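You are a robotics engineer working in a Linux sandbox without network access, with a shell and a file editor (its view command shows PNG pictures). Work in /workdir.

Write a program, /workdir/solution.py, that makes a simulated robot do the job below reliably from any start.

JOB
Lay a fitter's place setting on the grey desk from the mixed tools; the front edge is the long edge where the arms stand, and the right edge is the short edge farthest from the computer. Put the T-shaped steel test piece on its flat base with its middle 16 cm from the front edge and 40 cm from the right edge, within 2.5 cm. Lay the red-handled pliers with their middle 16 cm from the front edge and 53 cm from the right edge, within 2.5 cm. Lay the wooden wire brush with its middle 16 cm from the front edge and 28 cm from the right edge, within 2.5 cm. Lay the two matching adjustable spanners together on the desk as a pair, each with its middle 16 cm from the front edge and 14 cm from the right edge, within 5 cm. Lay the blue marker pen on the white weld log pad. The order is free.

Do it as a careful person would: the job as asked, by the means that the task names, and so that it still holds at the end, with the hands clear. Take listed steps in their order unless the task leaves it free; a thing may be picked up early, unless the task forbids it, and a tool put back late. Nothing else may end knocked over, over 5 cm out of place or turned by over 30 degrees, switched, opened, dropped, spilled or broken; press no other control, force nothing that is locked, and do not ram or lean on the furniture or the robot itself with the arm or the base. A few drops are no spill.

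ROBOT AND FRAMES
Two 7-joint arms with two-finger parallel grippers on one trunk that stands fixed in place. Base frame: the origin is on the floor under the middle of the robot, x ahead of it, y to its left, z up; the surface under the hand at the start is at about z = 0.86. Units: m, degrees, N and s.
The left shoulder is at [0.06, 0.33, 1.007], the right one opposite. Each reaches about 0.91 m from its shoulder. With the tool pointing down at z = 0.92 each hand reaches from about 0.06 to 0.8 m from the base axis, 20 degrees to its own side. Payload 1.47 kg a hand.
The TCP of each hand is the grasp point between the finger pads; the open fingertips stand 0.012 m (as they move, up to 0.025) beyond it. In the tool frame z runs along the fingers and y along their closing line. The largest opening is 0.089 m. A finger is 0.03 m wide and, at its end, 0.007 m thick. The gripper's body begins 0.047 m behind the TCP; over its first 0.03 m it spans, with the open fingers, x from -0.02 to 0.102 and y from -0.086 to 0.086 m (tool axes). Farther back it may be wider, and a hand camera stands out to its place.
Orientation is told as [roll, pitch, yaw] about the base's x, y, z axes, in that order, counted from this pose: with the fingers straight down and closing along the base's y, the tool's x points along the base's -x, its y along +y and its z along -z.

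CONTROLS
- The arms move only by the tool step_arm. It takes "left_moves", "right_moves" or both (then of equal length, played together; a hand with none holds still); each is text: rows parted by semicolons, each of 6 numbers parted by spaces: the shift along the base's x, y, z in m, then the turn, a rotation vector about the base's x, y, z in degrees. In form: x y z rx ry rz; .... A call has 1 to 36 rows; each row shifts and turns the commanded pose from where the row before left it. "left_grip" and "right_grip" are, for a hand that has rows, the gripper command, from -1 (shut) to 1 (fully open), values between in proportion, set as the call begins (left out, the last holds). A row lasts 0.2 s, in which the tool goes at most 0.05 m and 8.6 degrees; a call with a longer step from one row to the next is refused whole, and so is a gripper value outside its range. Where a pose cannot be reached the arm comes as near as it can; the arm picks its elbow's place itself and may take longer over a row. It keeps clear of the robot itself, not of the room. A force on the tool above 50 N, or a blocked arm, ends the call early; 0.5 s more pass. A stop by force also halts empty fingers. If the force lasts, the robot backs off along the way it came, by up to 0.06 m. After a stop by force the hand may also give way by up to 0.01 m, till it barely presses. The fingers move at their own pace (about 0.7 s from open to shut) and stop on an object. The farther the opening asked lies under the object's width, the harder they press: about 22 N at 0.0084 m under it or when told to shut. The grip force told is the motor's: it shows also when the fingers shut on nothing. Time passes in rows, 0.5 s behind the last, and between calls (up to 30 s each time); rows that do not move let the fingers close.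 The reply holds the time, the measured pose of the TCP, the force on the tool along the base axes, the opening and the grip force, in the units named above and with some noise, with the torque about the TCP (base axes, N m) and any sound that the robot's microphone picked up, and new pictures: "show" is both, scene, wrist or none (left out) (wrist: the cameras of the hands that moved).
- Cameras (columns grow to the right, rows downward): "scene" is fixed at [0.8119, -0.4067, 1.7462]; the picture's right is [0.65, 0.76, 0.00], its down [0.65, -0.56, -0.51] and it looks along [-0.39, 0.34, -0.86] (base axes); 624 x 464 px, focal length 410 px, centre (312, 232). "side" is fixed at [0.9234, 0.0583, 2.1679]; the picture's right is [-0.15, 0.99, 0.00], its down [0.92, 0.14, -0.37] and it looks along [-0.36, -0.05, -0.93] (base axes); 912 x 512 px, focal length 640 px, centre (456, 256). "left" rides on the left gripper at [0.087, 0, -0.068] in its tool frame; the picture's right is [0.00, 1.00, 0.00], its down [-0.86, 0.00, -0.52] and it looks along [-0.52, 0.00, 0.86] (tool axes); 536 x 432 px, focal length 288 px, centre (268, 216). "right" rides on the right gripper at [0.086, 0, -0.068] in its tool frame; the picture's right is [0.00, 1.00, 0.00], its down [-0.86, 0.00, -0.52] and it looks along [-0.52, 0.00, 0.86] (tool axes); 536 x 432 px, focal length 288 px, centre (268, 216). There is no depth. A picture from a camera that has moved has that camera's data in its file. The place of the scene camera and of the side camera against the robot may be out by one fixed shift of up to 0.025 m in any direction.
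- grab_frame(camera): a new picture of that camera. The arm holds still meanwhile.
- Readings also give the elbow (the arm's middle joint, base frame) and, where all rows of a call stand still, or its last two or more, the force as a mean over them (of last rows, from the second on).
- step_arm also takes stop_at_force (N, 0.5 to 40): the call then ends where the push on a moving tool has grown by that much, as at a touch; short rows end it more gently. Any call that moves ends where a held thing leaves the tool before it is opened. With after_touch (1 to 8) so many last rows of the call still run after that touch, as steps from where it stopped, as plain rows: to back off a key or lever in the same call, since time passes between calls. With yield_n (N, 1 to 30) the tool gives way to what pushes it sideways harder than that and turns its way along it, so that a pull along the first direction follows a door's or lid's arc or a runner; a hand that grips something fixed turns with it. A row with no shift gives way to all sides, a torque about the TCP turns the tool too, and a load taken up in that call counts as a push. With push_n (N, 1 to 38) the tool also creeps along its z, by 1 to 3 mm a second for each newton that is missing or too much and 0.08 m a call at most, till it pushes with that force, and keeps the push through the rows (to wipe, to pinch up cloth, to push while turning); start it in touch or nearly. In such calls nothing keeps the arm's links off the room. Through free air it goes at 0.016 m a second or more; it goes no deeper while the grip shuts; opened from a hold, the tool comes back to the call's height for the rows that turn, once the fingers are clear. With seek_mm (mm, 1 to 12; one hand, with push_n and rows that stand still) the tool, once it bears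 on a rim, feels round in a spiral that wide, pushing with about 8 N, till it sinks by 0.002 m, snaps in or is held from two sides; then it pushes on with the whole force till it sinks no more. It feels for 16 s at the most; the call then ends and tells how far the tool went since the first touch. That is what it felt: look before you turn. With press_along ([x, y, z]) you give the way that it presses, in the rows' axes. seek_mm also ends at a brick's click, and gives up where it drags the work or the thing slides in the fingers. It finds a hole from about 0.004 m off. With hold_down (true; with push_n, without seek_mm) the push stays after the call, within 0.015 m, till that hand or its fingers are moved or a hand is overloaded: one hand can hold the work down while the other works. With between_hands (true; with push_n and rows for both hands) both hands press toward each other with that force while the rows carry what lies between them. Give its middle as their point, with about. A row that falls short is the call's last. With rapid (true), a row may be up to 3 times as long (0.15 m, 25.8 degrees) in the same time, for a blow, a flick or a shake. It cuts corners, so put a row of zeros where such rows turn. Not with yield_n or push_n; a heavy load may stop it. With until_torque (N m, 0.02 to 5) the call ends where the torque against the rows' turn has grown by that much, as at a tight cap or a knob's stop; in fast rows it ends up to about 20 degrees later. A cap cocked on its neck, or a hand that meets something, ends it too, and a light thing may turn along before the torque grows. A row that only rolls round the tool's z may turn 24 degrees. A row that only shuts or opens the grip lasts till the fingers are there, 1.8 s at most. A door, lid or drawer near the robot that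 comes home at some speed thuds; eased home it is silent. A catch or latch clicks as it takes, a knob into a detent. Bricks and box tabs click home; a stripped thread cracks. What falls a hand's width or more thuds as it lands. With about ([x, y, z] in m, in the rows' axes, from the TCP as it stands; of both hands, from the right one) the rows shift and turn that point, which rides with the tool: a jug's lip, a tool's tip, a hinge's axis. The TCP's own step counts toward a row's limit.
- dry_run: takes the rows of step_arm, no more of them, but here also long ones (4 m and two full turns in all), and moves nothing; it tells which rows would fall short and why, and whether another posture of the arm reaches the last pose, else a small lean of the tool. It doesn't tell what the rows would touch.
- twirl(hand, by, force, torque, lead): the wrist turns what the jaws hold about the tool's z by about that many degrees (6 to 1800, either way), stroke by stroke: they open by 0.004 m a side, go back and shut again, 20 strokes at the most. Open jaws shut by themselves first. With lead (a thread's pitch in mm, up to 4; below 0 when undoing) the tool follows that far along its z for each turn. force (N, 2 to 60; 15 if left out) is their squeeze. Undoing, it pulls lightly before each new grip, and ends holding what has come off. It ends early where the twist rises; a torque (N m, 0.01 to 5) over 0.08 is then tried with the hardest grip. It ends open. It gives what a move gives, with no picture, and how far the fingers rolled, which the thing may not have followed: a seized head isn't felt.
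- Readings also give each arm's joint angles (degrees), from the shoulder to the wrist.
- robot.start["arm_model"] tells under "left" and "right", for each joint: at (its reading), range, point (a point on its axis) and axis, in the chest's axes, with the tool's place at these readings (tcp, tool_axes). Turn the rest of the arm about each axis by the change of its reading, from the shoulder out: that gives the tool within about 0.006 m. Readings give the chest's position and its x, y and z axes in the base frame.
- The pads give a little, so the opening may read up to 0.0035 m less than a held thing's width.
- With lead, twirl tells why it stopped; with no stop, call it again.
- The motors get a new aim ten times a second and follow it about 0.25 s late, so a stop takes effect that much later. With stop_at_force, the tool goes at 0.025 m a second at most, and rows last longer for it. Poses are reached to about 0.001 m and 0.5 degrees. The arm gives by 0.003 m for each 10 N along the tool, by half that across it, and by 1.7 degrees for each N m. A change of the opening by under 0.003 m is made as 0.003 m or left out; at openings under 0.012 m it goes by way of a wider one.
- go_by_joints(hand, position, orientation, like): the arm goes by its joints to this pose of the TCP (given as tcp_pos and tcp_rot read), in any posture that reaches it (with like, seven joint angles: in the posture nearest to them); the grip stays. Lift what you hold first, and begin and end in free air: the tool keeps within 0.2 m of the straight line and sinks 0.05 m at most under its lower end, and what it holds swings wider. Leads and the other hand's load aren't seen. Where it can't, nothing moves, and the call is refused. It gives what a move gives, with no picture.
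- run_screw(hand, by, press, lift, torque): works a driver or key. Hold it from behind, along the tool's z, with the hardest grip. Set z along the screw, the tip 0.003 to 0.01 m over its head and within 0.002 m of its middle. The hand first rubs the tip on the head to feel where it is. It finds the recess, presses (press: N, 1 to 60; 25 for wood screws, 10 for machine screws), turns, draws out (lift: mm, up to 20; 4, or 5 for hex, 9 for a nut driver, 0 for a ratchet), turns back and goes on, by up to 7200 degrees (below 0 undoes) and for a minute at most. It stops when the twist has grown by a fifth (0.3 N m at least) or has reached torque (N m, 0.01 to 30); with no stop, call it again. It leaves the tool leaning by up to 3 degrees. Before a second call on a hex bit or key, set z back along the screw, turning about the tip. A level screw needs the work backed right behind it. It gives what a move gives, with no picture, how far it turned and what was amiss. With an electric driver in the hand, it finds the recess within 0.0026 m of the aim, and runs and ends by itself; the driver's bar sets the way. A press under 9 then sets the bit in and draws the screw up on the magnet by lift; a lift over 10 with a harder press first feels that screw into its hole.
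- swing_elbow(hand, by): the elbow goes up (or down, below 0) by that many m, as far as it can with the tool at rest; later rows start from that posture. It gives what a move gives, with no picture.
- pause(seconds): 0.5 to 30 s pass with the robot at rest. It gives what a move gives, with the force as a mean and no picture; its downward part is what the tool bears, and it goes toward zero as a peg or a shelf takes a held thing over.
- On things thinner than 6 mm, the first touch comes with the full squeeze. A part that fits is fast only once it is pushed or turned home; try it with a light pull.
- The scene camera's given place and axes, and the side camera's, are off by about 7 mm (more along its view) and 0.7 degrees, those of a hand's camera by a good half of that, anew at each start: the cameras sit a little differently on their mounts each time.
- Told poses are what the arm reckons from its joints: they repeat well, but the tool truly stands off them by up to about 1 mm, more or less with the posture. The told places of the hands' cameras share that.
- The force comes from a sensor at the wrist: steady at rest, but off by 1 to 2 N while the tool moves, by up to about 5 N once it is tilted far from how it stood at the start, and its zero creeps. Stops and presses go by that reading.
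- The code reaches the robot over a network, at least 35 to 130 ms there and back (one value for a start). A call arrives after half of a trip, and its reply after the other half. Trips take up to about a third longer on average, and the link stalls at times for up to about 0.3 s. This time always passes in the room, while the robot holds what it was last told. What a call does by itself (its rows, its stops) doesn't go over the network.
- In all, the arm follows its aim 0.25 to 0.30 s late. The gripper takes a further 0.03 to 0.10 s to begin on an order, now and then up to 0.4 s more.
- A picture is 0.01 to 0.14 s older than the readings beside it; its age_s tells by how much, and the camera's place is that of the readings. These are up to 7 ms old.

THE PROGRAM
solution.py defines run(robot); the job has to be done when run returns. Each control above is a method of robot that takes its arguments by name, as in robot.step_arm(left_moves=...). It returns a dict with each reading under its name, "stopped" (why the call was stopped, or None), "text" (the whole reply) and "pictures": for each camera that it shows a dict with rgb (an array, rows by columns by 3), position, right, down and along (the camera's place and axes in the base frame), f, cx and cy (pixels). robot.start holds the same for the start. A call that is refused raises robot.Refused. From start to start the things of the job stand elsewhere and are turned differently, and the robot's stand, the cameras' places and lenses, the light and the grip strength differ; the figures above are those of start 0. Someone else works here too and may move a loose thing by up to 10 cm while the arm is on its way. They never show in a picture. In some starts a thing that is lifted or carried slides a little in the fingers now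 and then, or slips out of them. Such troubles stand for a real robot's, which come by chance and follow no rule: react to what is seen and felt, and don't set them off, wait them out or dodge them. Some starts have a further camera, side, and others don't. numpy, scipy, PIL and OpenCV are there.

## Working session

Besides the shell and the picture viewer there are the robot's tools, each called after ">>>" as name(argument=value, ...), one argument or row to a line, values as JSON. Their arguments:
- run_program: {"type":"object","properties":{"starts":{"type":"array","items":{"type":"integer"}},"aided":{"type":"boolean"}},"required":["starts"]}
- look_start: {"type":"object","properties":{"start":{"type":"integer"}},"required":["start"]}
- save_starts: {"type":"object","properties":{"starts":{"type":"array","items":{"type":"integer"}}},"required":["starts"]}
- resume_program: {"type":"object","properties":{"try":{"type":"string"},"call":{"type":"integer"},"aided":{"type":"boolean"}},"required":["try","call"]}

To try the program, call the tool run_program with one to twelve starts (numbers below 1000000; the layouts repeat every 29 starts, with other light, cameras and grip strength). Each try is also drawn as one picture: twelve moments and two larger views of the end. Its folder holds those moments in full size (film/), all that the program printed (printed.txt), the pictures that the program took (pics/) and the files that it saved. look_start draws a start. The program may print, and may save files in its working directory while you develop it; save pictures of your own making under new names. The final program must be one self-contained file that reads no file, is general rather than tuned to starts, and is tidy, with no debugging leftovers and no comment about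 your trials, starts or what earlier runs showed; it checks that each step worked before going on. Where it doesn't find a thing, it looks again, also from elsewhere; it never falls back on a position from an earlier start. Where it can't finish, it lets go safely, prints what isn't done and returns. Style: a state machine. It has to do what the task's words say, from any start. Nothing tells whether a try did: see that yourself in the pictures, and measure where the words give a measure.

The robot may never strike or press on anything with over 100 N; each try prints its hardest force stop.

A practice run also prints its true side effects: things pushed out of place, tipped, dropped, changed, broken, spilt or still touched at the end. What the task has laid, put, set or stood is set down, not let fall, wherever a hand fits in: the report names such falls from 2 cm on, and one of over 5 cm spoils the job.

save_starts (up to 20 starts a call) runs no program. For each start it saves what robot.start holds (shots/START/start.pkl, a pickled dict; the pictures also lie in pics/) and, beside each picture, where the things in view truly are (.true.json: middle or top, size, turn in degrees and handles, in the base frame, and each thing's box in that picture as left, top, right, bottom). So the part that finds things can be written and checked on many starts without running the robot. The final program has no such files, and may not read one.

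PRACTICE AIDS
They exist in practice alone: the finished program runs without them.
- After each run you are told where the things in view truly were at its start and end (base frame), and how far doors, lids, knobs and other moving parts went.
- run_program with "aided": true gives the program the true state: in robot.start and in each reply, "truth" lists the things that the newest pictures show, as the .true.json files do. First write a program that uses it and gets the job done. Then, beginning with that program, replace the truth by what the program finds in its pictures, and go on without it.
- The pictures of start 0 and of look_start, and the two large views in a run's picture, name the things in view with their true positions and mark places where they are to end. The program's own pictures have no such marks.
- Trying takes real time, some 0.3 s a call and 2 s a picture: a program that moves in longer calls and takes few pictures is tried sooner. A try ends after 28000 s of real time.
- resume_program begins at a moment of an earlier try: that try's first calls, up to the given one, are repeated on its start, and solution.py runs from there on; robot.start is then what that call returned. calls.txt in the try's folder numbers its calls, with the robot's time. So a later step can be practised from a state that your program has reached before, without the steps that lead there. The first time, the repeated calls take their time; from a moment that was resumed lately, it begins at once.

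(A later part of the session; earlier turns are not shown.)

```bash
cd /workdir; ls runs/003_start0 runs/003_start0/pics; cut -c1-900 runs/003_start0/printed.txt | head -75 | sed 's/stopped in row.*/STOP/' ; head -8 runs/003_start0/calls.txt | cut -c1-300
```

```text
runs/003_start0:
calls.txt
film
film.png
pics
printed.txt
solution.py

runs/003_start0/pics:
000_left.json
000_left.png
000_right.json
000_right.png
000_scene.json
000_scene.png
000_side.json
000_side.png
003_right.json
003_right.png
003_scene.json
003_scene.png
038_right.json
038_right.png
039_right.json
039_right.png
041_right.json
041_right.png
041_scene.json
041_scene.png
042_right.json
042_right.png
042_scene.json
042_scene.png
043_right.json
043_right.png
043_scene.json
043_scene.png
044_side.json
044_side.png
046_left.json
046_left.png
048_left.json
048_left.png
048_scene.json
048_scene.png
049_left.json
049_left.png
049_scene.json
049_scene.png
{'stopped': None, 'text': 'right hand would fall short: row 2 (row 2: the arm is stretched; short by 0.097 m and 0.0 degrees; no clear posture reaches the last pose from here)', 'right hand would fall short': 'row 2 (row 2: the arm is stretched; short by 0.097 m and 0.0 degrees; no clear posture reaches the last pose from here)', 'truth': [{'name': 'steel test piece', 'centre': [0.319, 0.077, 0.882], 'size': [0.12, 0.07, 0.045], 'yaw': 90.0, 'tilt': 0, 'foot_top_z': [0.86, 0.905]}, {'name': 'grey desk top', 'top': [0.54, -0.15, 0.86], 'size': [0.6, 0.52], 'yaw': 0.0}, {'name': 'pliers', 'centre': [0.373, 0.174, 0.868], 'size': [0.173, 0.04, 0.016], 'yaw': 0.0, 'tilt': 1, 'foot_top_z': [0.858, 0.877], 'handles': [[0.333, 0.182, 0.867]]}, {'name': 'wire brush', 'centre': [0.676, -0.296, 0.88], 'size': [0.266, 0.03, 0.04], 'yaw': 0.0, 'tilt': 0, 'foot_top_z': [0.86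, 0.9], 'handles': [[0.6, 
{'stopped': None, 'text': 'every row is in reach', 'every row is in reach': '', 'truth': [{'name': 'steel test piece', 'centre': [0.319, 0.077, 0.882], 'size': [0.12, 0.07, 0.045], 'yaw': 90.0, 'tilt': 0, 'foot_top_z': [0.86, 0.905]}, {'name': 'grey desk top', 'top': [0.54, -0.15, 0.86], 'size': [0.6, 0.52], 'yaw': 0.0}, {'name': 'pliers', 'centre': [0.373, 0.174, 0.868], 'size': [0.173, 0.04, 0.016], 'yaw': 0.0, 'tilt': 1, 'foot_top_z': [0.858, 0.877], 'handles': [[0.333, 0.182, 0.867]]}, {'name': 'wire brush', 'centre': [0.676, -0.296, 0.88], 'size': [0.266, 0.03, 0.04], 'yaw': 0.0, 'tilt': 0, 'foot_top_z': [0.86, 0.9], 'handles': [[0.6, -0.296, 0.893]]}, {'name': 'adjustable spanner', 'centre': [0.61, -0.22, 0.868], 'size': [0.208, 0.056, 0.015], 'yaw': 0.0, 'tilt': 0, 'foot_top_z': [0.86, 0.875], 'handles': [[0.573, -0.219, 0.865]]}, {'name': 'adjustable spanner', 'centre': [0.61, -0
right [0.38, -0.25, 1.0] [0, 0, 0] -> 2.0 [0.3795, -0.2496, 0.9994] [-0.1, 0.2, 0.1] [64.2, -39.1, -39.8, 137.1, -24.5, 76.4, -142.6] [0.0231, -0.4829, 1.26] [-0.3, 0.0, 0.0] 0.0889 None
clock: 2.0
left_tcp_pos: [0.3596, 0.1549, 1.1202]
left_tcp_rot: [0.0, 0.0, 0.0]
left_force: [0.1, 0.1, 0.1]
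left_moment: [-0.02, 0.02, 0.0]
left_grip_width: 0.0889
left_gripper_force: 0.1
left_joint angles: [62.8, -27.3, -23.6, 115.1, -10.6, 90.2, -138.5]
left_elbow: [0.0371, 0.421, 1.289]
right_tcp_pos: [0.3795, -0.2496, 0.9994]
right_tcp_rot: [-0.1, 0.2, 0.1]
right_force: [-0.3, 0.0, 0.0]
right_moment: [-0.01, -0.03, 0.0]
right_grip_width: 0.0889
right_gripper_force: 0.1
right_joint angles: [64.2, -39.1, -39.8, 137.1, -24.5, 76.4, -142.6]
right_elbow: [0.0231, -0.4829, 1.26]
right joints allow a turn about the tool's z of: [360.0, -80.0]
chest position: [0.0001, 0.0001, 1.007]
chest axes: [[1.0, 0.0, 0.0], [0.0, 1.0, 0.0], [0.0, 0.0, 1.0]]
['stopped', 'text', 'clock', 'left_tcp_pos', 'left_tcp_rot', 'left_force', 'left_moment', 'left_grip_width', 'left_gripper_force', 'left_joint angles', 'left_elbow', 'right_tcp_pos', 'right_tcp_rot', 'right_force', 'right_moment', 'right_grip_width', 'right_gripper_force', 'right_joint angles', 'right_elbow', "right joints allow a turn about the tool's z of", 'chest position', 'chest axes', 'truth', 'pictures']
right [0.38, -0.25, 0.9] [0, 0, 0] -> 3.3 [0.3806, -0.2504, 0.9002] [-0.2, 0.2, 0.1] [64.2, -32.8, -48.1, 148.9, -28.5, 58.0, -142.9] [0.0388, -0.4631, 1.2721] [0.0, 0.2, 0.3] 0.0889 None
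right [0.38, -0.25, 0.86] [0, 0, 0] -> 5.5 [0.3796, -0.2501, 0.8721] [0.1, -0.2, -0.4] [64.6, -29.7, -50.8, 152.0, -29.3, 51.4, -142.7] [0.047, -0.452, 1.2778] [-0.2, 0.0, 1.2] 0.0889 STOP
clock: 5.5
left_tcp_pos: [0.3596, 0.155, 1.1202]
left_tcp_rot: [0.0, 0.0, 0.0]
left_force: [0.0, -0.2, 0.2]
left_moment: [0.03, 0.01, 0.0]
left_grip_width: 0.0889
left_gripper_force: 0.1
left_joint angles: [62.7, -27.3, -23.6, 115.1, -10.6, 90.2, -138.5]
left_elbow: [0.0371, 0.421, 1.289]
right_tcp_pos: [0.3796, -0.2501, 0.8721]
right_tcp_rot: [0.1, -0.2, -0.4]
right_force: [-0.2, 0.0, 1.2]
right_moment: [-0.03, 0.01, 0.0]
right_grip_width: 0.0889
right_gripper_force: 0.1
right_joint angles: [64.6, -29.7, -50.8, 152.0, -29.3, 51.4, -142.7]
right_elbow: [0.047, -0.452, 1.2778]
right joints allow a turn about the tool's z of: [360.0, -60.0]
chest position: [0.0001, 0.0001, 1.007]
chest axes: [[1.0, 0.0, 0.0], [0.0, 1.0, 0.0], [0.0, 0.0, 1.0]]
STOP
  pause [0.3796, -0.2501, 0.8721] [-0.2, 0.4, 1.0] 0.0889
right [0.38, -0.25, 0.9] [0, 0, 0] -> 7.6 [0.3803, -0.2495, 0.9003] [0.2, -0.4, 0.1] [63.5, -33.2, -47.5, 149.5, -28.5, 57.3, -142.9] [0.036, -0.4638, 1.2721] [0.0, -0.1, 0.2] 0.0889 None
right [0.38, -0.25, 0.9] [0, 0, 0] -> 8.4 [0.3799, -0.2506, 0.9003] [-0.2, 0.0, 0.1] [63.6, -32.9, -47.5, 149.3, -28.4, 57.8, -142.9] [0.037, -0.4631, 1.272] [0.1, -0.1, -0.1] 0.0667 None
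right [0.38, -0.25, 0.86] [0, 0, 0] -> 10.3 [0.3802, -0.2504, 0.879] [-0.1, 0.0, 0.1] [64.2, -30.2, -49.8, 151.1, -28.8, 53.2, -143.3] [0.0449, -0.4541, 1.2771] [-0.2, -0.2, 1.2] 0.0667 STOP
  pause [0.3802, -0.2503, 0.879] [0.0, -0.1, 0.7] 0.0667
right [0.38, -0.25, 0.9] [0, 0, 0] -> 12.3 [0.3797, -0.2498, 0.9005] [0.2, 0.3, 0.1] [63.5, -32.8, -47.6, 149.1, -27.8, 57.9, -143.4] [0.037, -0.4629, 1.2731] [-0.1, -0.1, 0.1] 0.0667 None
right [0.38, -0.25, 0.9] [0, 0, 0] -> 13.3 [0.3804, -0.2503, 0.8995] [-0.1, 0.0, 0.1] [63.4, -32.5, -47.4, 149.2, -28.2, 57.5, -143.2] [0.037, -0.461, 1.2731] [0.0, -0.1, 0.0] 0.0441 None
right [0.38, -0.25, 0.86] [0, 0, 0] -> 15.0 [0.3806, -0.25, 0.8833] [-0.1, 0.0, 0.1] [63.9, -30.4, -49.1, 150.7, -28.4, 54.0, -143.5] [0.0429, -0.454, 1.277] [-0.7, -0.4, 1.6] 0.0441 STOP
  pause [0.3806, -0.25, 0.8833] [-0.5, -0.1, 0.8] 0.0441
right [0.38, -0.25, 0.9] [0, 0, 0] -> 17.0 [0.3792, -0.2498, 0.8998] [-0.1, 0.0, -0.4] [63.0, -32.7, -46.9, 149.4, -28.0, 57.5, -142.7] [0.036, -0.4611, 1.2728] [-0.3, -0.3, 0.1] 0.0441 None
right [0.38, -0.25, 0.9] [0, 0, 0] -> 18.5 [0.3803, -0.2504, 0.8998] [-0.1, 0.0, 0.1] [63.1, -32.6, -47.2, 149.3, -28.0, 57.5, -143.3] [0.0371, -0.4609, 1.273] [-0.4, -0.2, 0.0] 0.0328 None
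right [0.38, -0.25, 0.86] [0, 0, 0] -> 20.2 [0.3795, -0.2497, 0.8844] [-0.1, 0.0, 0.1] [63.5, -30.7, -48.7, 150.8, -28.3, 54.2, -143.5] [0.0419, -0.455, 1.277] [-0.1, -0.2, 0.9] 0.0328 STOP
  pause [0.3795, -0.2497, 0.8844] [-0.1, 0.0, 0.2] 0.0328
right [0.38, -0.25, 0.9] [0, 0, 0] -> 22.2 [0.3807, -0.2497, 0.8999] [0.0, -0.1, 0.1] [63.0, -32.3, -47.0, 149.3, -27.8, 57.3, -143.4] [0.037, -0.46, 1.2741] [0.0, 0.2, 0.1] 0.0328 None
right [0.38, -0.25, 0.9] [0, 0, 0] -> 23.6 [0.3801, -0.2506, 0.8998] [0.3, 0.3, 0.1] [63.1, -32.4, -47.4, 149.1, -27.4, 57.5, -143.9] [0.0369, -0.4611, 1.2731] [0.0, -0.2, 0.0] 0.0218 None
right [0.38, -0.25, 0.86] [0, 0, 0] -> 25.4 [0.3791, -0.25, 0.8848] [-0.1, 0.0, -0.4] [63.1, -30.7, -48.3, 150.8, -28.1, 54.2, -143.1] [0.0411, -0.454, 1.2771] [-0.1, -0.1, 1.0] 0.0218 STOP
  pause [0.3793, -0.25, 0.8848] [-0.1, -0.1, 0.4] 0.0218
right [0.38, -0.25, 0.9] [0, 0, 0] -> 27.4 [0.3806, -0.2502, 0.9001] [0.0, -0.1, 0.1] [62.6, -32.4, -46.8, 149.3, -27.7, 57.3, -143.6] [0.0359, -0.4599, 1.274] [-0.3, 0.2, 0.3] 0.0218 None
right [0.38, -0.25, 0.9] [0, 0, 0] -> 28.3 [0.3806, -0.2502, 0.9] [0.0, -0.1, 0.1] [62.7, -32.3, -46.8, 149.3, -27.7, 57.3, -143.6] [0.0359, -0.4599, 1.274] [-0.2, 0.2, 0.2] 0.0109 None
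right [0.38, -0.25, 0.86] [0, 0, 0] -> 29.9 [0.379, -0.2501, 0.8849] [0.0, -0.1, 0.1] [62.9, -30.7, -48.1, 150.9, -28.1, 54.1, -143.7] [0.0399, -0.4539, 1.2771] [0.0, 0.0, 1.2] 0.0109 STOP
  pause [0.3803, -0.25, 0.8848] [0.0, 0.3, 0.1] 0.0109
right [0.38, -0.25, 0.9] [0, 0, 0] -> 31.9 [0.3798, -0.25, 0.9001] [0.3, 0.3, 0.1] [62.6, -32.3, -46.9, 149.2, -27.1, 57.4, -144.1] [0.036, -0.4599, 1.2741] [0.0, 0.5, -0.2] 0.0109 None
right [0.38, -0.25, 0.9] [0, 0, 0] -> 33.4 [0.3798, -0.2499, 0.8999] [0.0, 0.0, 0.1] [62.5, -32.3, -46.5, 149.4, -27.5, 57.3, -143.6] [0.0351, -0.4591, 1.2739] [0.3, 0.1, 0.0] 0.0 None
right [0.38, -0.25, 0.86] [0, 0, 0] -> 35.0 [0.3797, -0.2499, 0.8839] [-0.1, 0.0, 0.1] [62.8, -30.3, -48.1, 150.9, -27.8, 53.9, -143.9] [0.0411, -0.452, 1.2781] [0.1, 0.2, 0.7] 0.0 STOP
  pause [0.3797, -0.2499, 0.8839] [0.3, 0.2, 0.5] 0.0
right [0.38, -0.25, 0.9] [0, 0, 0] -> 37.0 [0.3798, -0.25, 0.9001] [-0.1, 0.1, -0.4] [62.2, -32.0, -46.2, 149.3, -27.2, 57.3, -143.4] [0.035, -0.458, 1.275] [-0.2, 0.0, 0.3] 0.0 None
right [0.45, -0.25, 1.15] [0, 0, 0] -> 38.9 [0.4499, -0.25, 1.1499] [-0.1, -0.2, 0.1] [69.3, -21.2, -44.4, 100.6, -14.9, 94.5, -154.5] [0.0691, -0.4089, 1.2941] [0.2, -0.1, 0.2] 0.0889 None
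right [0.45, -0.25, 1.15] [0, 0, -90] -> 42.0 [0.4502, -0.2506, 1.1499] [0.1, 0.1, -90.1] [53.4, -16.9, -33.8, 100.8, -9.3, 93.2, -69.6] [0.058, -0.3821, 1.2998] [-0.1, -0.1, 0.1] 0.0889 None
1 0.1 s dry_run
2 0.3 s dry_run
3 2.0 s step_arm
4 3.3 s step_arm
5 5.5 s step_arm
6 6.6 s pause
7 7.6 s step_arm
8 8.4 s step_arm
```

```bash
cd /workdir; cat > mont.py <<'E'
import sys
from PIL import Image,ImageDraw
out=sys.argv[1]; n=int(sys.argv[2]); sc=float(sys.argv[3]); fs=sys.argv[4:]
ims=[]
for f in fs:
    im=Image.open(f).convert('RGB'); im=im.resize((int(im.width*sc),int(im.height*sc)),Image.LANCZOS); ImageDraw.Draw(im).text((3,3),f[-28:],fill=(255,255,0)); ims.append(im)
w=max(i.width for i in ims);h=max(i.height for i in ims)
S=Image.new('RGB',(w*n,h*((len(ims)+n-1)//n)))
for k,i in enumerate(ims): S.paste(i,(k%n*w,k//n*h))
S.save(out)
E
cd runs/003_start0/pics; python3 /workdir/mont.py /workdir/v/a.png 3 0.9 038_right.png 039_right.png 041_right.png 042_right.png 043_right.png 049_left.png; cat 041_right.json
```

```text
{"position": [0.5364, -0.2477, 1.2172], "right": [0.0182, -0.9998, -0.0019], "down": [-0.8569, -0.0166, 0.5152], "along": [-0.5152, -0.0078, -0.857], "f": 288.1, "cx": 268.0, "cy": 216.0, "age_s": 0.025}
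```

View /workdir/v/a.png

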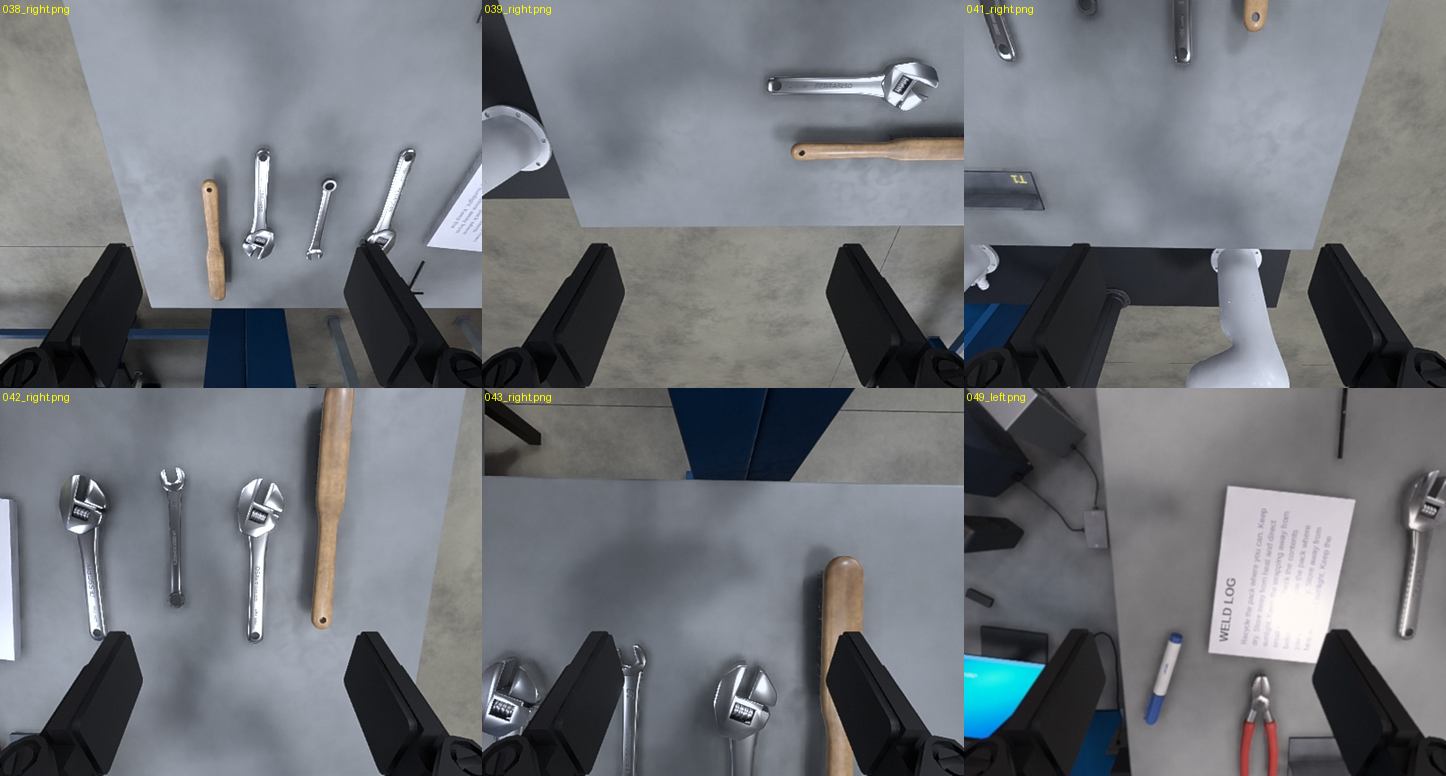

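```bash
cd /workdir; cat > cam.py <<'E'
import json,numpy as np,cv2
def load(f):
    c=json.load(open(f+'.json')); c={k:np.array(v) if isinstance(v,list) else v for k,v in c.items()}
    c['rgb']=cv2.imread(f+'.png')[:,:,::-1].copy(); return c
def ray(c,u,v):
    d=c['along']+c['right']*(u-c['cx'])/c['f']+c['down']*(v-c['cy'])/c['f']; return d/np.linalg.norm(d)
def onz(c,u,v,z):
    d=ray(c,u,v); return c['position']+d*(z-c['position'][2])/d[2]
def tri(obs):
    A=np.zeros((3,3));b=np.zeros(3)
    for c,u,v in obs:
        d=ray(c,u,v);M=np.eye(3)-np.outer(d,d);A+=M;b+=M@c['position']
    return np.linalg.solve(A,b)
def tri2(obs):
    A=np.zeros((2,2));b=np.zeros(2)
    for c,u,v in obs:
        d=ray(c,u,v)[:2];d/=np.linalg.norm(d);M=np.eye(2)-np.outer(d,d);A+=M;b+=M@c['position'][:2]
    return np.linalg.solve(A,b)
E
python3 - <<'E'
from cam import *
P='runs/003_start0/pics/'
a=load(P+'038_right');b=load(P+'043_right')
print('pillar -y edge',tri2([(a,235.5,344),(b,340,103)]))
print('pillar +y edge',tri2([(a,314,344),(b,231,99)]))
print('desk far', onz(a,168,341,.86), onz(b,10,98,.86))
s=load('shots/0/pics/000_scene');d=load('shots/0/pics/000_side')
print('monitor top near',tri([(s,431,94),(d,772,243)]))
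print('monitor bot near',tri([(s,417,150),(d,720,280)]))
print('monitor top far',onz(s,527,50,1.0),onz(s,527,50,1.05))
for uv in [(291,153),(207,444),(638,200),(627,508)]: print('desk',onz(d,*uv,.86))
c=load(P+'041_right'); print(onz(c,(1312-964)/.9,248/.9,.86))
c=load(P+'039_right'); print(onz(c,(580-482)/.9,226/.9,.86))
c=load(P+'049_left'); print(onz(c,(1097-964)/.9,5/.9,.86))
E
```

```text
pillar -y edge [ 0.99101009 -0.32958089]
pillar +y edge [ 0.94297766 -0.14778285]
desk far [ 0.8711792  -0.44878433  0.86      ] [0.88065162 0.01530342 0.86      ]
monitor top near [0.17144092 0.75716508 0.67163378]
monitor bot near [0.1952092  0.72560458 0.41224505]
monitor top far [0.41399303 0.75635837 1.        ] [0.44065525 0.67842629 1.05      ]
desk [ 0.21609305 -0.43975571  0.86      ]
desk [ 0.88170804 -0.44395641  0.86      ]
desk [0.21794575 0.37085001 0.86      ]
desk [0.87604438 0.38026801 0.86      ]
[ 0.21078958 -0.44883773  0.86      ]
[ 0.20194929 -0.4430266   0.86      ]
[0.81703456 0.3722783  0.86      ]
```

>>> look_start(
  start=4,
)

```text
clock: 0.0
left_tcp_pos: [0.4126, 0.2104, 1.1625]
left_tcp_rot: [-0.1, 0.0, 0.0]
left_force: [0.0, 0.0, 0.0]
left_moment: [0.0, 0.0, 0.0]
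left_grip_width: 0.0887
left_gripper_force: 0.1
left_joint angles: [85.7, -30.3, -45.6, 101.5, -21.4, 99.9, -139.6]
left_elbow: [0.089, 0.4491, 1.278]
right_tcp_pos: [0.3483, -0.1778, 1.1424]
right_tcp_rot: [-0.1, 0.0, 0.1]
right_force: [0.0, 0.0, 0.0]
right_moment: [0.0, 0.0, 0.0]
right_grip_width: 0.0887
right_gripper_force: 0.1
right_joint angles: [69.1, -32.2, -27.3, 113.2, -14.3, 95.9, -136.1]
right_elbow: [0.0409, -0.448, 1.2799]
chest position: [-0.0, -0.0, 1.0071]
chest axes: [[1.0, 0.0, 0.0], [0.0, 1.0, 0.0], [0.0, 0.0, 1.0]]
pictures: runs/004_start4/pics/000_scene.png, runs/004_start4/pics/000_right.png, runs/004_start4/pics/000_left.png, runs/004_start4/pics/000_side.png
```

View /workdir/runs/004_start4/pics/000_scene.png

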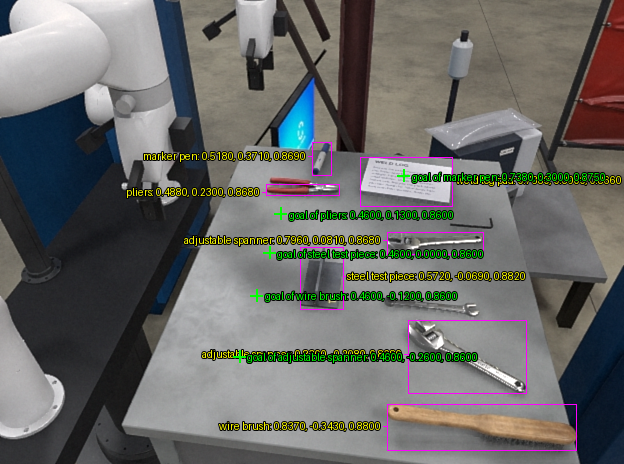

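```bash
cd /workdir; cat > explore_lib.py <<'E'
import numpy as np, pickle
from scipy.spatial.transform import Rotation as Rot
def M(rpy): return Rot.from_euler('xyz',rpy,degrees=True).as_matrix()
class Rig:
    def __init__(s,robot):
        s.robot=robot; s.r=robot.start; s.rpy={h:np.array(robot.start[h+'_tcp_rot'],float) for h in('left','right')}
    def rows(s,h,p,rpy,step=0.045):
        p0=np.array(s.r[h+'_tcp_pos']); a=s.rpy[h]; b=np.array(rpy,float); p=np.array(p,float)
        n=int(max(1,np.ceil(np.linalg.norm(p-p0)/step),np.ceil(np.linalg.norm(b-a)/7.8)))
        A=M(s.r[h+'_tcp_rot']); out=[]
        for i in range(1,n+1):
            B=M(a+(b-a)*i/n); out.append(' '.join('%.5f'%v for v in np.r_[(p-p0)/n,Rot.from_matrix(B@A.T).as_rotvec(degrees=True)])); A=B
        return ';'.join(out)
    def go(s,h,p,rpy,show=None,grip=None,step=0.045,quiet=False,**k):
        a={h+'_moves':s.rows(h,p,rpy,step)}
        if show: a['show']=show
        if grip is not None: a[h+'_grip']=max(-1,min(1,grip/0.089*2-1))
        r=s.robot.step_arm(**a,**k); s.r=r; s.rpy[h]=np.array(rpy,float)
        if not quiet or r['stopped']: print(h[0],np.round(p,3),rpy,'->',r[h+'_tcp_pos'],r[h+'_tcp_rot'],'J',[round(j) for j in r[h+'_joint angles']],'F',r[h+'_force'],r[h+'_moment'],r[h+'_grip_width'],r[h+'_gripper_force'],(r['stopped'] or '')[:90])
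        return r
    def pause(s,h):
        r=s.robot.pause(seconds=0.6); s.r=r
        print('   pause F',r[h+'_force'],r[h+'_moment'],r[h+'_grip_width'],r[h+'_gripper_force'])
E
cat explore_lib.py > solution.py; cat >> solution.py <<'E'
def run(robot):
    g=Rig(robot)
    def look(h,x,y,yaw,hgt=0.2):
        # camera straight above (x,y)
        B=M([0,31.2,yaw])@np.diag([-1.,1,-1])
        p=np.array([x,y,0.86+hgt])-B@np.array([0.087,0,-0.068])
        g.go(h,p,[0,31.2,yaw],show='wrist',quiet=True)
    def grab(h,x,y,z,yaw,w=0.05):
        g.go(h,[x,y,0.99],[0,0,yaw],grip=w,show='wrist',quiet=True)
        g.go(h,[x,y,z+0.01],[0,0,yaw],quiet=True)
        g.go(h,[x,y,z],[0,0,yaw],stop_at_force=5,quiet=True)
        g.go(h,[x,y,z],[0,0,yaw],grip=0,show='wrist')
        g.pause(h)
        g.go(h,[x,y,z+0.04],[0,0,yaw],show='both',quiet=True)
        g.pause(h)
        g.go(h,[x,y,z-0.003],[0,0,yaw],stop_at_force=10)
        g.go(h,g.r[h+'_tcp_pos'],[0,0,yaw],grip=w,quiet=True)
        g.go(h,[x,y,1.0],[0,0,yaw],quiet=True)
    g.go('left',[0.3,0.4,1.15],[0,0,180],quiet=True)
    g.go('right',[0.45,-0.2,1.1],[0,0,-180],quiet=True)
    look('right',0.60,-0.22,-180,0.19)
    look('right',0.60,-0.115,-180,0.19)
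    look('right',0.66,-0.296,-180,0.27)
    g.go('right',[0.6,-0.25,1.05],[0,0,-180],grip=0.089,quiet=True)
    g.go('right',[0.676,-0.22,0.99],[0,0,-270],show='wrist',quiet=True)
    print('spanner'); grab('right',0.635,-0.22,0.887,-180)
    print('brush'); grab('right',0.70,-0.296,0.898,-180,0.06)
    g.go('right',[0.3,-0.4,1.15],[0,0,-180],quiet=True)
    look('left',0.45,0.30,180,0.19)
    look('left',0.45,0.18,90,0.22)
    g.go('left',[0.319,0.077,1.05],[0,0,180],quiet=True)
    look('left',0.319,0.077,90,0.2)
    g.go('left',[0.373,0.182,1.0],[0,0,180],show='wrist',quiet=True)
    g.go('left',[0.373,0.182,1.0],[0,0,90],show='wrist',quiet=True)
    look('left',0.373,0.182,90,0.19)
    print('tee'); grab('left',0.319,0.077,0.90,90,0.04)
    print('marker'); grab('left',0.455,0.316,0.887,162,0.05)
    print('pliers'); grab('left',0.39,0.182,0.887,180,0.06)
E
```

```text
(no output)
```

>>> run_program(
  starts=[0],
  aided=true,
)

```text
start 0: the program ran to its end; ended at 116 s after 65 calls; force stops 0; side effects: none; picture: runs/005_start0/film.png
truly, at the start (base frame, m): steel test piece middle [0.319, 0.077, 0.882], turned 90.0 degrees; grey desk top top [0.54, -0.15, 0.86], turned 0.0 degrees; pliers middle [0.373, 0.174, 0.868], turned 0.0 degrees; wire brush middle [0.676, -0.296, 0.88], turned 0.0 degrees; adjustable spanner middle [0.61, -0.22, 0.868], turned 0.0 degrees; adjustable spanner middle [0.61, -0.01, 0.868], turned 0.0 degrees; marker pen middle [0.455, 0.316, 0.869], turned 162.0 degrees; weld log pad middle [0.59, 0.165, 0.866], turned -7.0 degrees; spanner middle [0.64, -0.115, 0.864], turned 0.0 degrees
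truly, at the end (base frame, m): steel test piece middle [0.324, 0.077, 0.882], turned 90.0 degrees; grey desk top top [0.54, -0.15, 0.86], turned 0.0 degrees; pliers middle [0.373, 0.175, 0.868], turned 0.0 degrees; wire brush middle [0.676, -0.295, 0.88], turned 0.0 degrees; adjustable spanner middle [0.611, -0.22, 0.868], turned -1.0 degrees; adjustable spanner middle [0.61, -0.01, 0.868], turned 0.0 degrees; marker pen middle [0.455, 0.317, 0.869], turned 162.0 degrees; weld log pad middle [0.59, 0.165, 0.866], turned -7.0 degrees; spanner middle [0.64, -0.115, 0.864], turned 0.0 degrees; hex key middle [0.78, 0.11, 0.862], turned 0.0 degrees
truly, parts that move: desk drawer slides from 0 (shut) to 85 (open) mm: 0 at the start, 0 to 0 on the way, 0 at the end
spanner
r [ 0.635 -0.22   0.887] [0, 0, -180] -> [0.6351, -0.2199, 0.8873] [0.1, 0.0, -179.6] J [24, 27, -16, 95, 8, 59, 5] F [-0.2, -0.1, 0.6] [0.0, -0.05, 0.01] 0.0285 21.8 
   pause F [0.0, -0.2, 0.7] [0.02, -0.01, 0.0] 0.0285 22.1
   pause F [0.3, 0.0, -2.7] [0.0, 0.02, 0.0] 0.0285 22.0
r [ 0.635 -0.22   0.884] [0, 0, -180] -> [0.6351, -0.2205, 0.9084] [-0.3, 0.1, 179.8] J [24, 26, -16, 94, 8, 62, 6] F [-0.1, 0.3, 0.3] [-0.05, -0.02, 0.01] 0.0 17.7 stopped in row 1 (right hand): the held thing left the tool; the commanded pose is now the
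brush
r [ 0.7   -0.296  0.898] [0, 0, -180] -> [0.7, -0.2968, 0.8981] [0.0, 0.0, 179.9] J [14, 38, -16, 76, 10, 67, -3] F [-0.2, 0.1, 0.4] [-0.06, 0.03, 0.01] 0.0296 22.0 
   pause F [-0.2, 0.1, 0.3] [-0.07, 0.02, 0.01] 0.0296 22.3
   pause F [0.2, 0.2, -0.8] [-0.03, 0.03, 0.0] 0.0296 22.1
r [ 0.7   -0.296  0.895] [0, 0, -180] -> [0.6999, -0.2956, 0.8981] [0.0, 0.1, -179.6] J [13, 38, -15, 76, 10, 67, -3] F [-1.0, -0.5, 3.6] [0.0, 0.09, 0.0] 0.0296 21.9 
tee
l [0.319 0.077 0.9  ] [0, 0, 90] -> [0.3188, 0.0776, 0.8993] [-0.1, 0.1, 89.8] J [52, -16, -8, 145, -3, 51, -44] F [-1.1, -1.0, 0.5] [-0.01, 0.05, 0.01] 0.0047 21.5 
   pause F [-1.4, -0.6, 0.4] [-0.01, 0.02, 0.04] 0.0047 21.2
   pause F [0.0, -0.1, -4.9] [0.01, 0.01, -0.01] 0.0047 21.0
l [0.319 0.077 0.897] [0, 0, 90] -> [0.3196, 0.0765, 0.8995] [-0.1, 0.0, 90.0] J [51, -16, -7, 145, -2, 51, -44] F [-0.3, -0.3, 0.2] [-0.26, 0.0, 0.01] 0.0047 20.8 
marker
l [0.455 0.316 0.887] [0, 0, 162] -> [0.4558, 0.3158, 0.8872] [0.0, -0.1, 162.1] J [23, -8, -21, 139, -4, 48, -13] F [0.0, -0.2, 0.5] [0.03, 0.01, 0.0] 0.0168 21.4 
   pause F [0.0, -0.3, 0.3] [0.04, 0.0, 0.0] 0.0168 22.1
   pause F [0.1, -0.2, 0.1] [0.02, 0.01, 0.0] 0.0168 21.6
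l [0.455 0.316 0.884] [0, 0, 162] -> [0.4561, 0.3158, 0.8871] [0.0, 0.0, 162.2] J [23, -8, -20, 139, -4, 48, -13] F [-1.8, -0.1, 7.0] [0.05, 0.12, 0.01] 0.0168 21.8 
pliers
l [0.39  0.182 0.887] [0, 0, 180] -> [0.3901, 0.1819, 0.887] [0.0, -0.1, -180.0] J [25, -14, -1, 146, 0, 48, 24] F [-0.2, 0.0, 0.4] [-0.02, -0.04, -0.01] 0.0484 21.9 
   pause F [-0.3, 0.0, 0.3] [-0.02, -0.05, 0.0] 0.0484 21.3
   pause F [-0.1, -0.3, -1.9] [0.04, -0.07, -0.01] 0.0484 21.6
l [0.39  0.182 0.884] [0, 0, 180] -> [0.3901, 0.1824, 0.8866] [0.1, -0.2, 179.9] J [25, -14, -1, 146, 0, 48, 24] F [-2.5, 0.9, 4.1] [-0.05, 0.05, -0.05] 0.0484 21.5
```

```bash
cd /workdir/runs/005_start0/pics; ls *.png | tr '\n' ' '; cat > /workdir/rect.py <<'E'
from cam import *
def rectify(c,cx,cy,yaw,z,w,h,res):
    a=np.radians(yaw); ex=np.array([np.cos(a),np.sin(a),0]); ey=np.array([-np.sin(a),np.cos(a),0])
    W,H=int(w/res),int(h/res)
    o=np.array([cx,cy,z])-ex*(W-1)/2*res+ey*(H-1)/2*res-c['position']
    K=np.array([[c['f'],0,c['cx']-.5],[0,c['f'],c['cy']-.5],[0,0,1]])@np.array([c['right'],c['down'],c['along']])
    Hm=K@np.c_[ex*res,-ey*res,o]
    return cv2.warpPerspective(c['rgb'],Hm,(W,H),flags=cv2.INTER_CUBIC|cv2.WARP_INVERSE_MAP)
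def grid(im,res,step=0.01):
    im=im.copy();H,W=im.shape[:2]
    for k in range(-20,21):
        u=int(round((W-1)/2+k*step/res)); v=int(round((H-1)/2-k*step/res))
        if 0<=u<W:
            im[::4,u]=(255,255,0) if k%5==0 else (0,255,255)
            if k%2==0: cv2.putText(im,str(k*10),(u-8,10),0,0.33,(255,255,0),1)
        if 0<=v<H:
            im[v,::4]=(255,255,0) if k%5==0 else (0,255,255)
            cv2.putText(im,str(k*10),(0,v+3),0,0.33,(255,255,0),1)
    return im
E
cd /workdir; python3 - <<'E'
from rect import *
import glob
fs=sorted(f[:-4] for f in glob.glob('runs/005_start0/pics/*.png') if 'scene' not in f and '000_' not in f)
for i,f in enumerate(fs): print(i,f[-9:],load(f)['position'])
E
```

```text
000_left.png 000_right.png 000_scene.png 000_side.png 005_right.png 006_right.png 007_right.png 010_right.png 011_right.png 015_right.png 018_right.png 018_scene.png 023_right.png 027_right.png 030_right.png 030_scene.png 037_left.png 039_left.png 042_left.png 043_left.png 045_left.png 046_left.png 047_left.png 051_left.png 053_left.png 053_scene.png 059_left.png 063_left.png 065_left.png 065_scene.png 071_left.png 074_left.png 077_left.png 077_scene.png 0 005_right [ 0.598 -0.22   1.049]
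1 006_right [ 0.5994 -0.1166  1.0495]
2 007_right [ 0.6592 -0.2956  1.1288]
3 010_right [ 0.6745 -0.308   1.0575]
4 011_right [ 0.7209 -0.2201  1.0578]
5 015_right [ 0.7209 -0.2193  0.9547]
6 018_right [ 0.7201 -0.2211  0.9954]
7 023_right [ 0.7859 -0.2967  1.0561]
8 027_right [ 0.7858 -0.2972  0.966 ]
9 030_right [ 0.7859 -0.2966  1.004 ]
10 /037_left [0.4496 0.3005 1.0497]
11 /039_left [0.4514 0.1806 1.0815]
12 /042_left [0.3192 0.0791 1.0605]
13 /043_left [0.4608 0.1809 1.069 ]
14 /045_left [0.3718 0.0958 1.0669]
15 /046_left [0.3729 0.1823 1.0503]
16 /047_left [ 0.3192 -0.0094  1.0587]
17 /051_left [ 0.3184 -0.0085  0.968 ]
18 /053_left [ 0.3201 -0.0094  1.0081]
19 /059_left [0.5389 0.2896 1.0579]
20 /063_left [0.5387 0.2895 0.9554]
21 /065_left [0.5373 0.2901 0.9956]
22 /071_left [0.4769 0.1821 1.0583]
23 /074_left [0.4771 0.1822 0.9555]
24 /077_left [0.4764 0.1819 0.9951]
```

```bash
cd /workdir; python3 - <<'E'
from rect import *
P='runs/005_start0/pics/'
r=0.0004
a=grid(rectify(load(P+'005_right'),0.61,-0.22,0,0.870,0.30,0.09,r),r)
b=grid(rectify(load(P+'006_right'),0.64,-0.115,0,0.866,0.30,0.09,r),r)
c=grid(rectify(load(P+'007_right'),0.676,-0.296,0,0.896,0.30,0.09,r),r)
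d=grid(rectify(load(P+'037_left'),0.455,0.316,162,0.869,0.30,0.09,r),r)
e=grid(rectify(load(P+'046_left'),0.373,0.182,0,0.868,0.30,0.09,r),r)
f=grid(rectify(load(P+'042_left'),0.319,0.077,90,0.866,0.30,0.09,r),r)
cv2.imwrite('v/a.png',np.hstack([np.vstack([a,b,c]),np.vstack([d,e,f])])[:,:,::-1])
E
cd runs/005_start0/pics; python3 /workdir/mont.py /workdir/v/b.png 4 0.7 011_right.png 015_right.png 023_right.png 027_right.png 047_left.png 051_left.png 071_left.png 074_left.png
```

```text
(no output)
```

View /workdir/v/a.png

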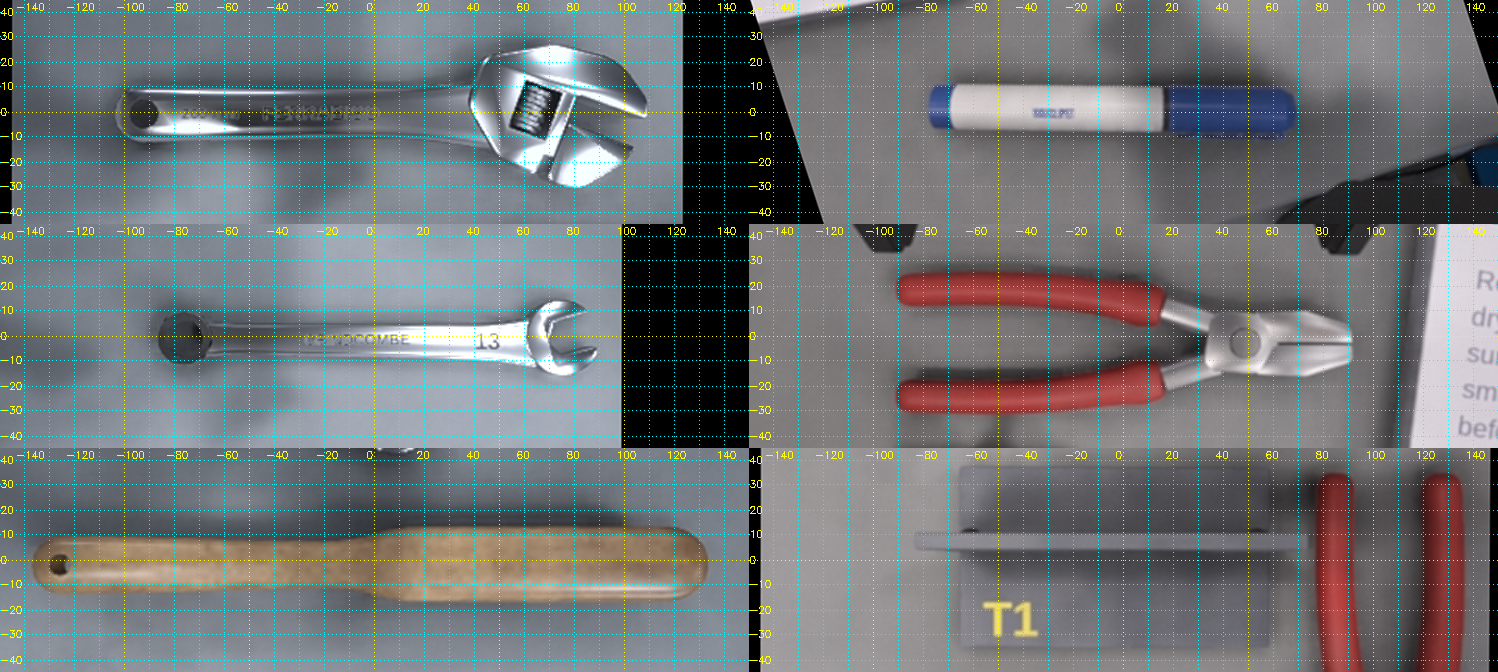

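View /workdir/v/b.png

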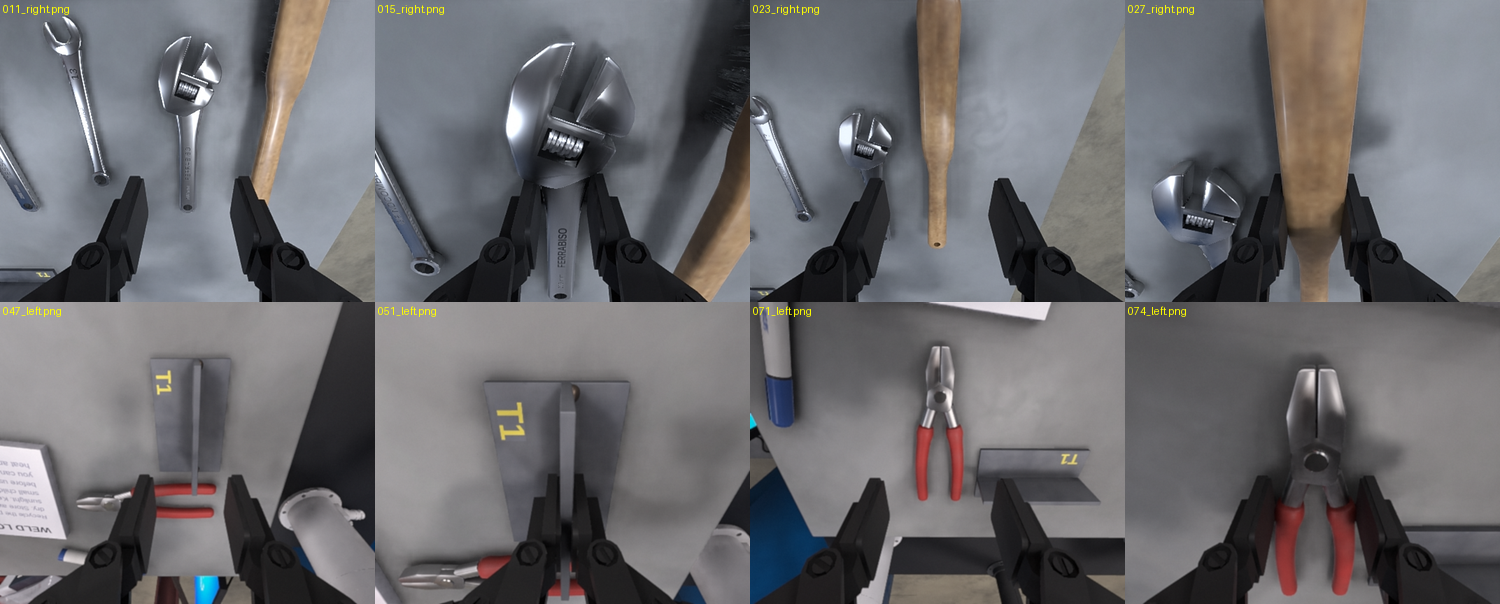

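```bash
cd /workdir; cat explore_lib.py > solution.py; cat >> solution.py <<'E'
def run(robot):
    g=Rig(robot); views=[]; things={}
    def keep(r,tag):
        for t in r.get('truth',[]):
            things[(t['name'],tuple(np.round(t.get('centre',t.get('top')),2)))]=t
        for h in('left','right'):
            if h in r['pictures']:
                views.append(dict(tag=tag,hand=h,pic=r['pictures'][h],pos=r[h+'_tcp_pos'],rot=r[h+'_tcp_rot'],w=r[h+'_grip_width'],truth=r.get('truth')))
    def both(x,y,z,pitch):
        tl=([x,y,z],[0,pitch,180]); tr=([x,-y,z],[0,pitch,-180])
        a=g.rows('left',*tl).split(';'); b=g.rows('right',*tr).split(';')
        n=max(len(a),len(b)); Z=['0 0 0 0 0 0']
        r=robot.step_arm(left_moves=';'.join(a+Z*(n-len(a))),right_moves=';'.join(b+Z*(n-len(b))),show='wrist')
        g.r=r; g.rpy={'left':np.array(tl[1],float),'right':np.array(tr[1],float)}
        if r['stopped']: print(r['stopped'])
        keep(r,'survey')
    keep(robot.start,'start')
    both(0.50,0.22,1.16,12)
    both(0.66,0.20,1.14,30)
    both(0.34,0.27,1.17,8)
    pickle.dump(dict(views=views,things=list(things.values())),open('data.pkl','wb'))
E
```

```text
(no output)
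```

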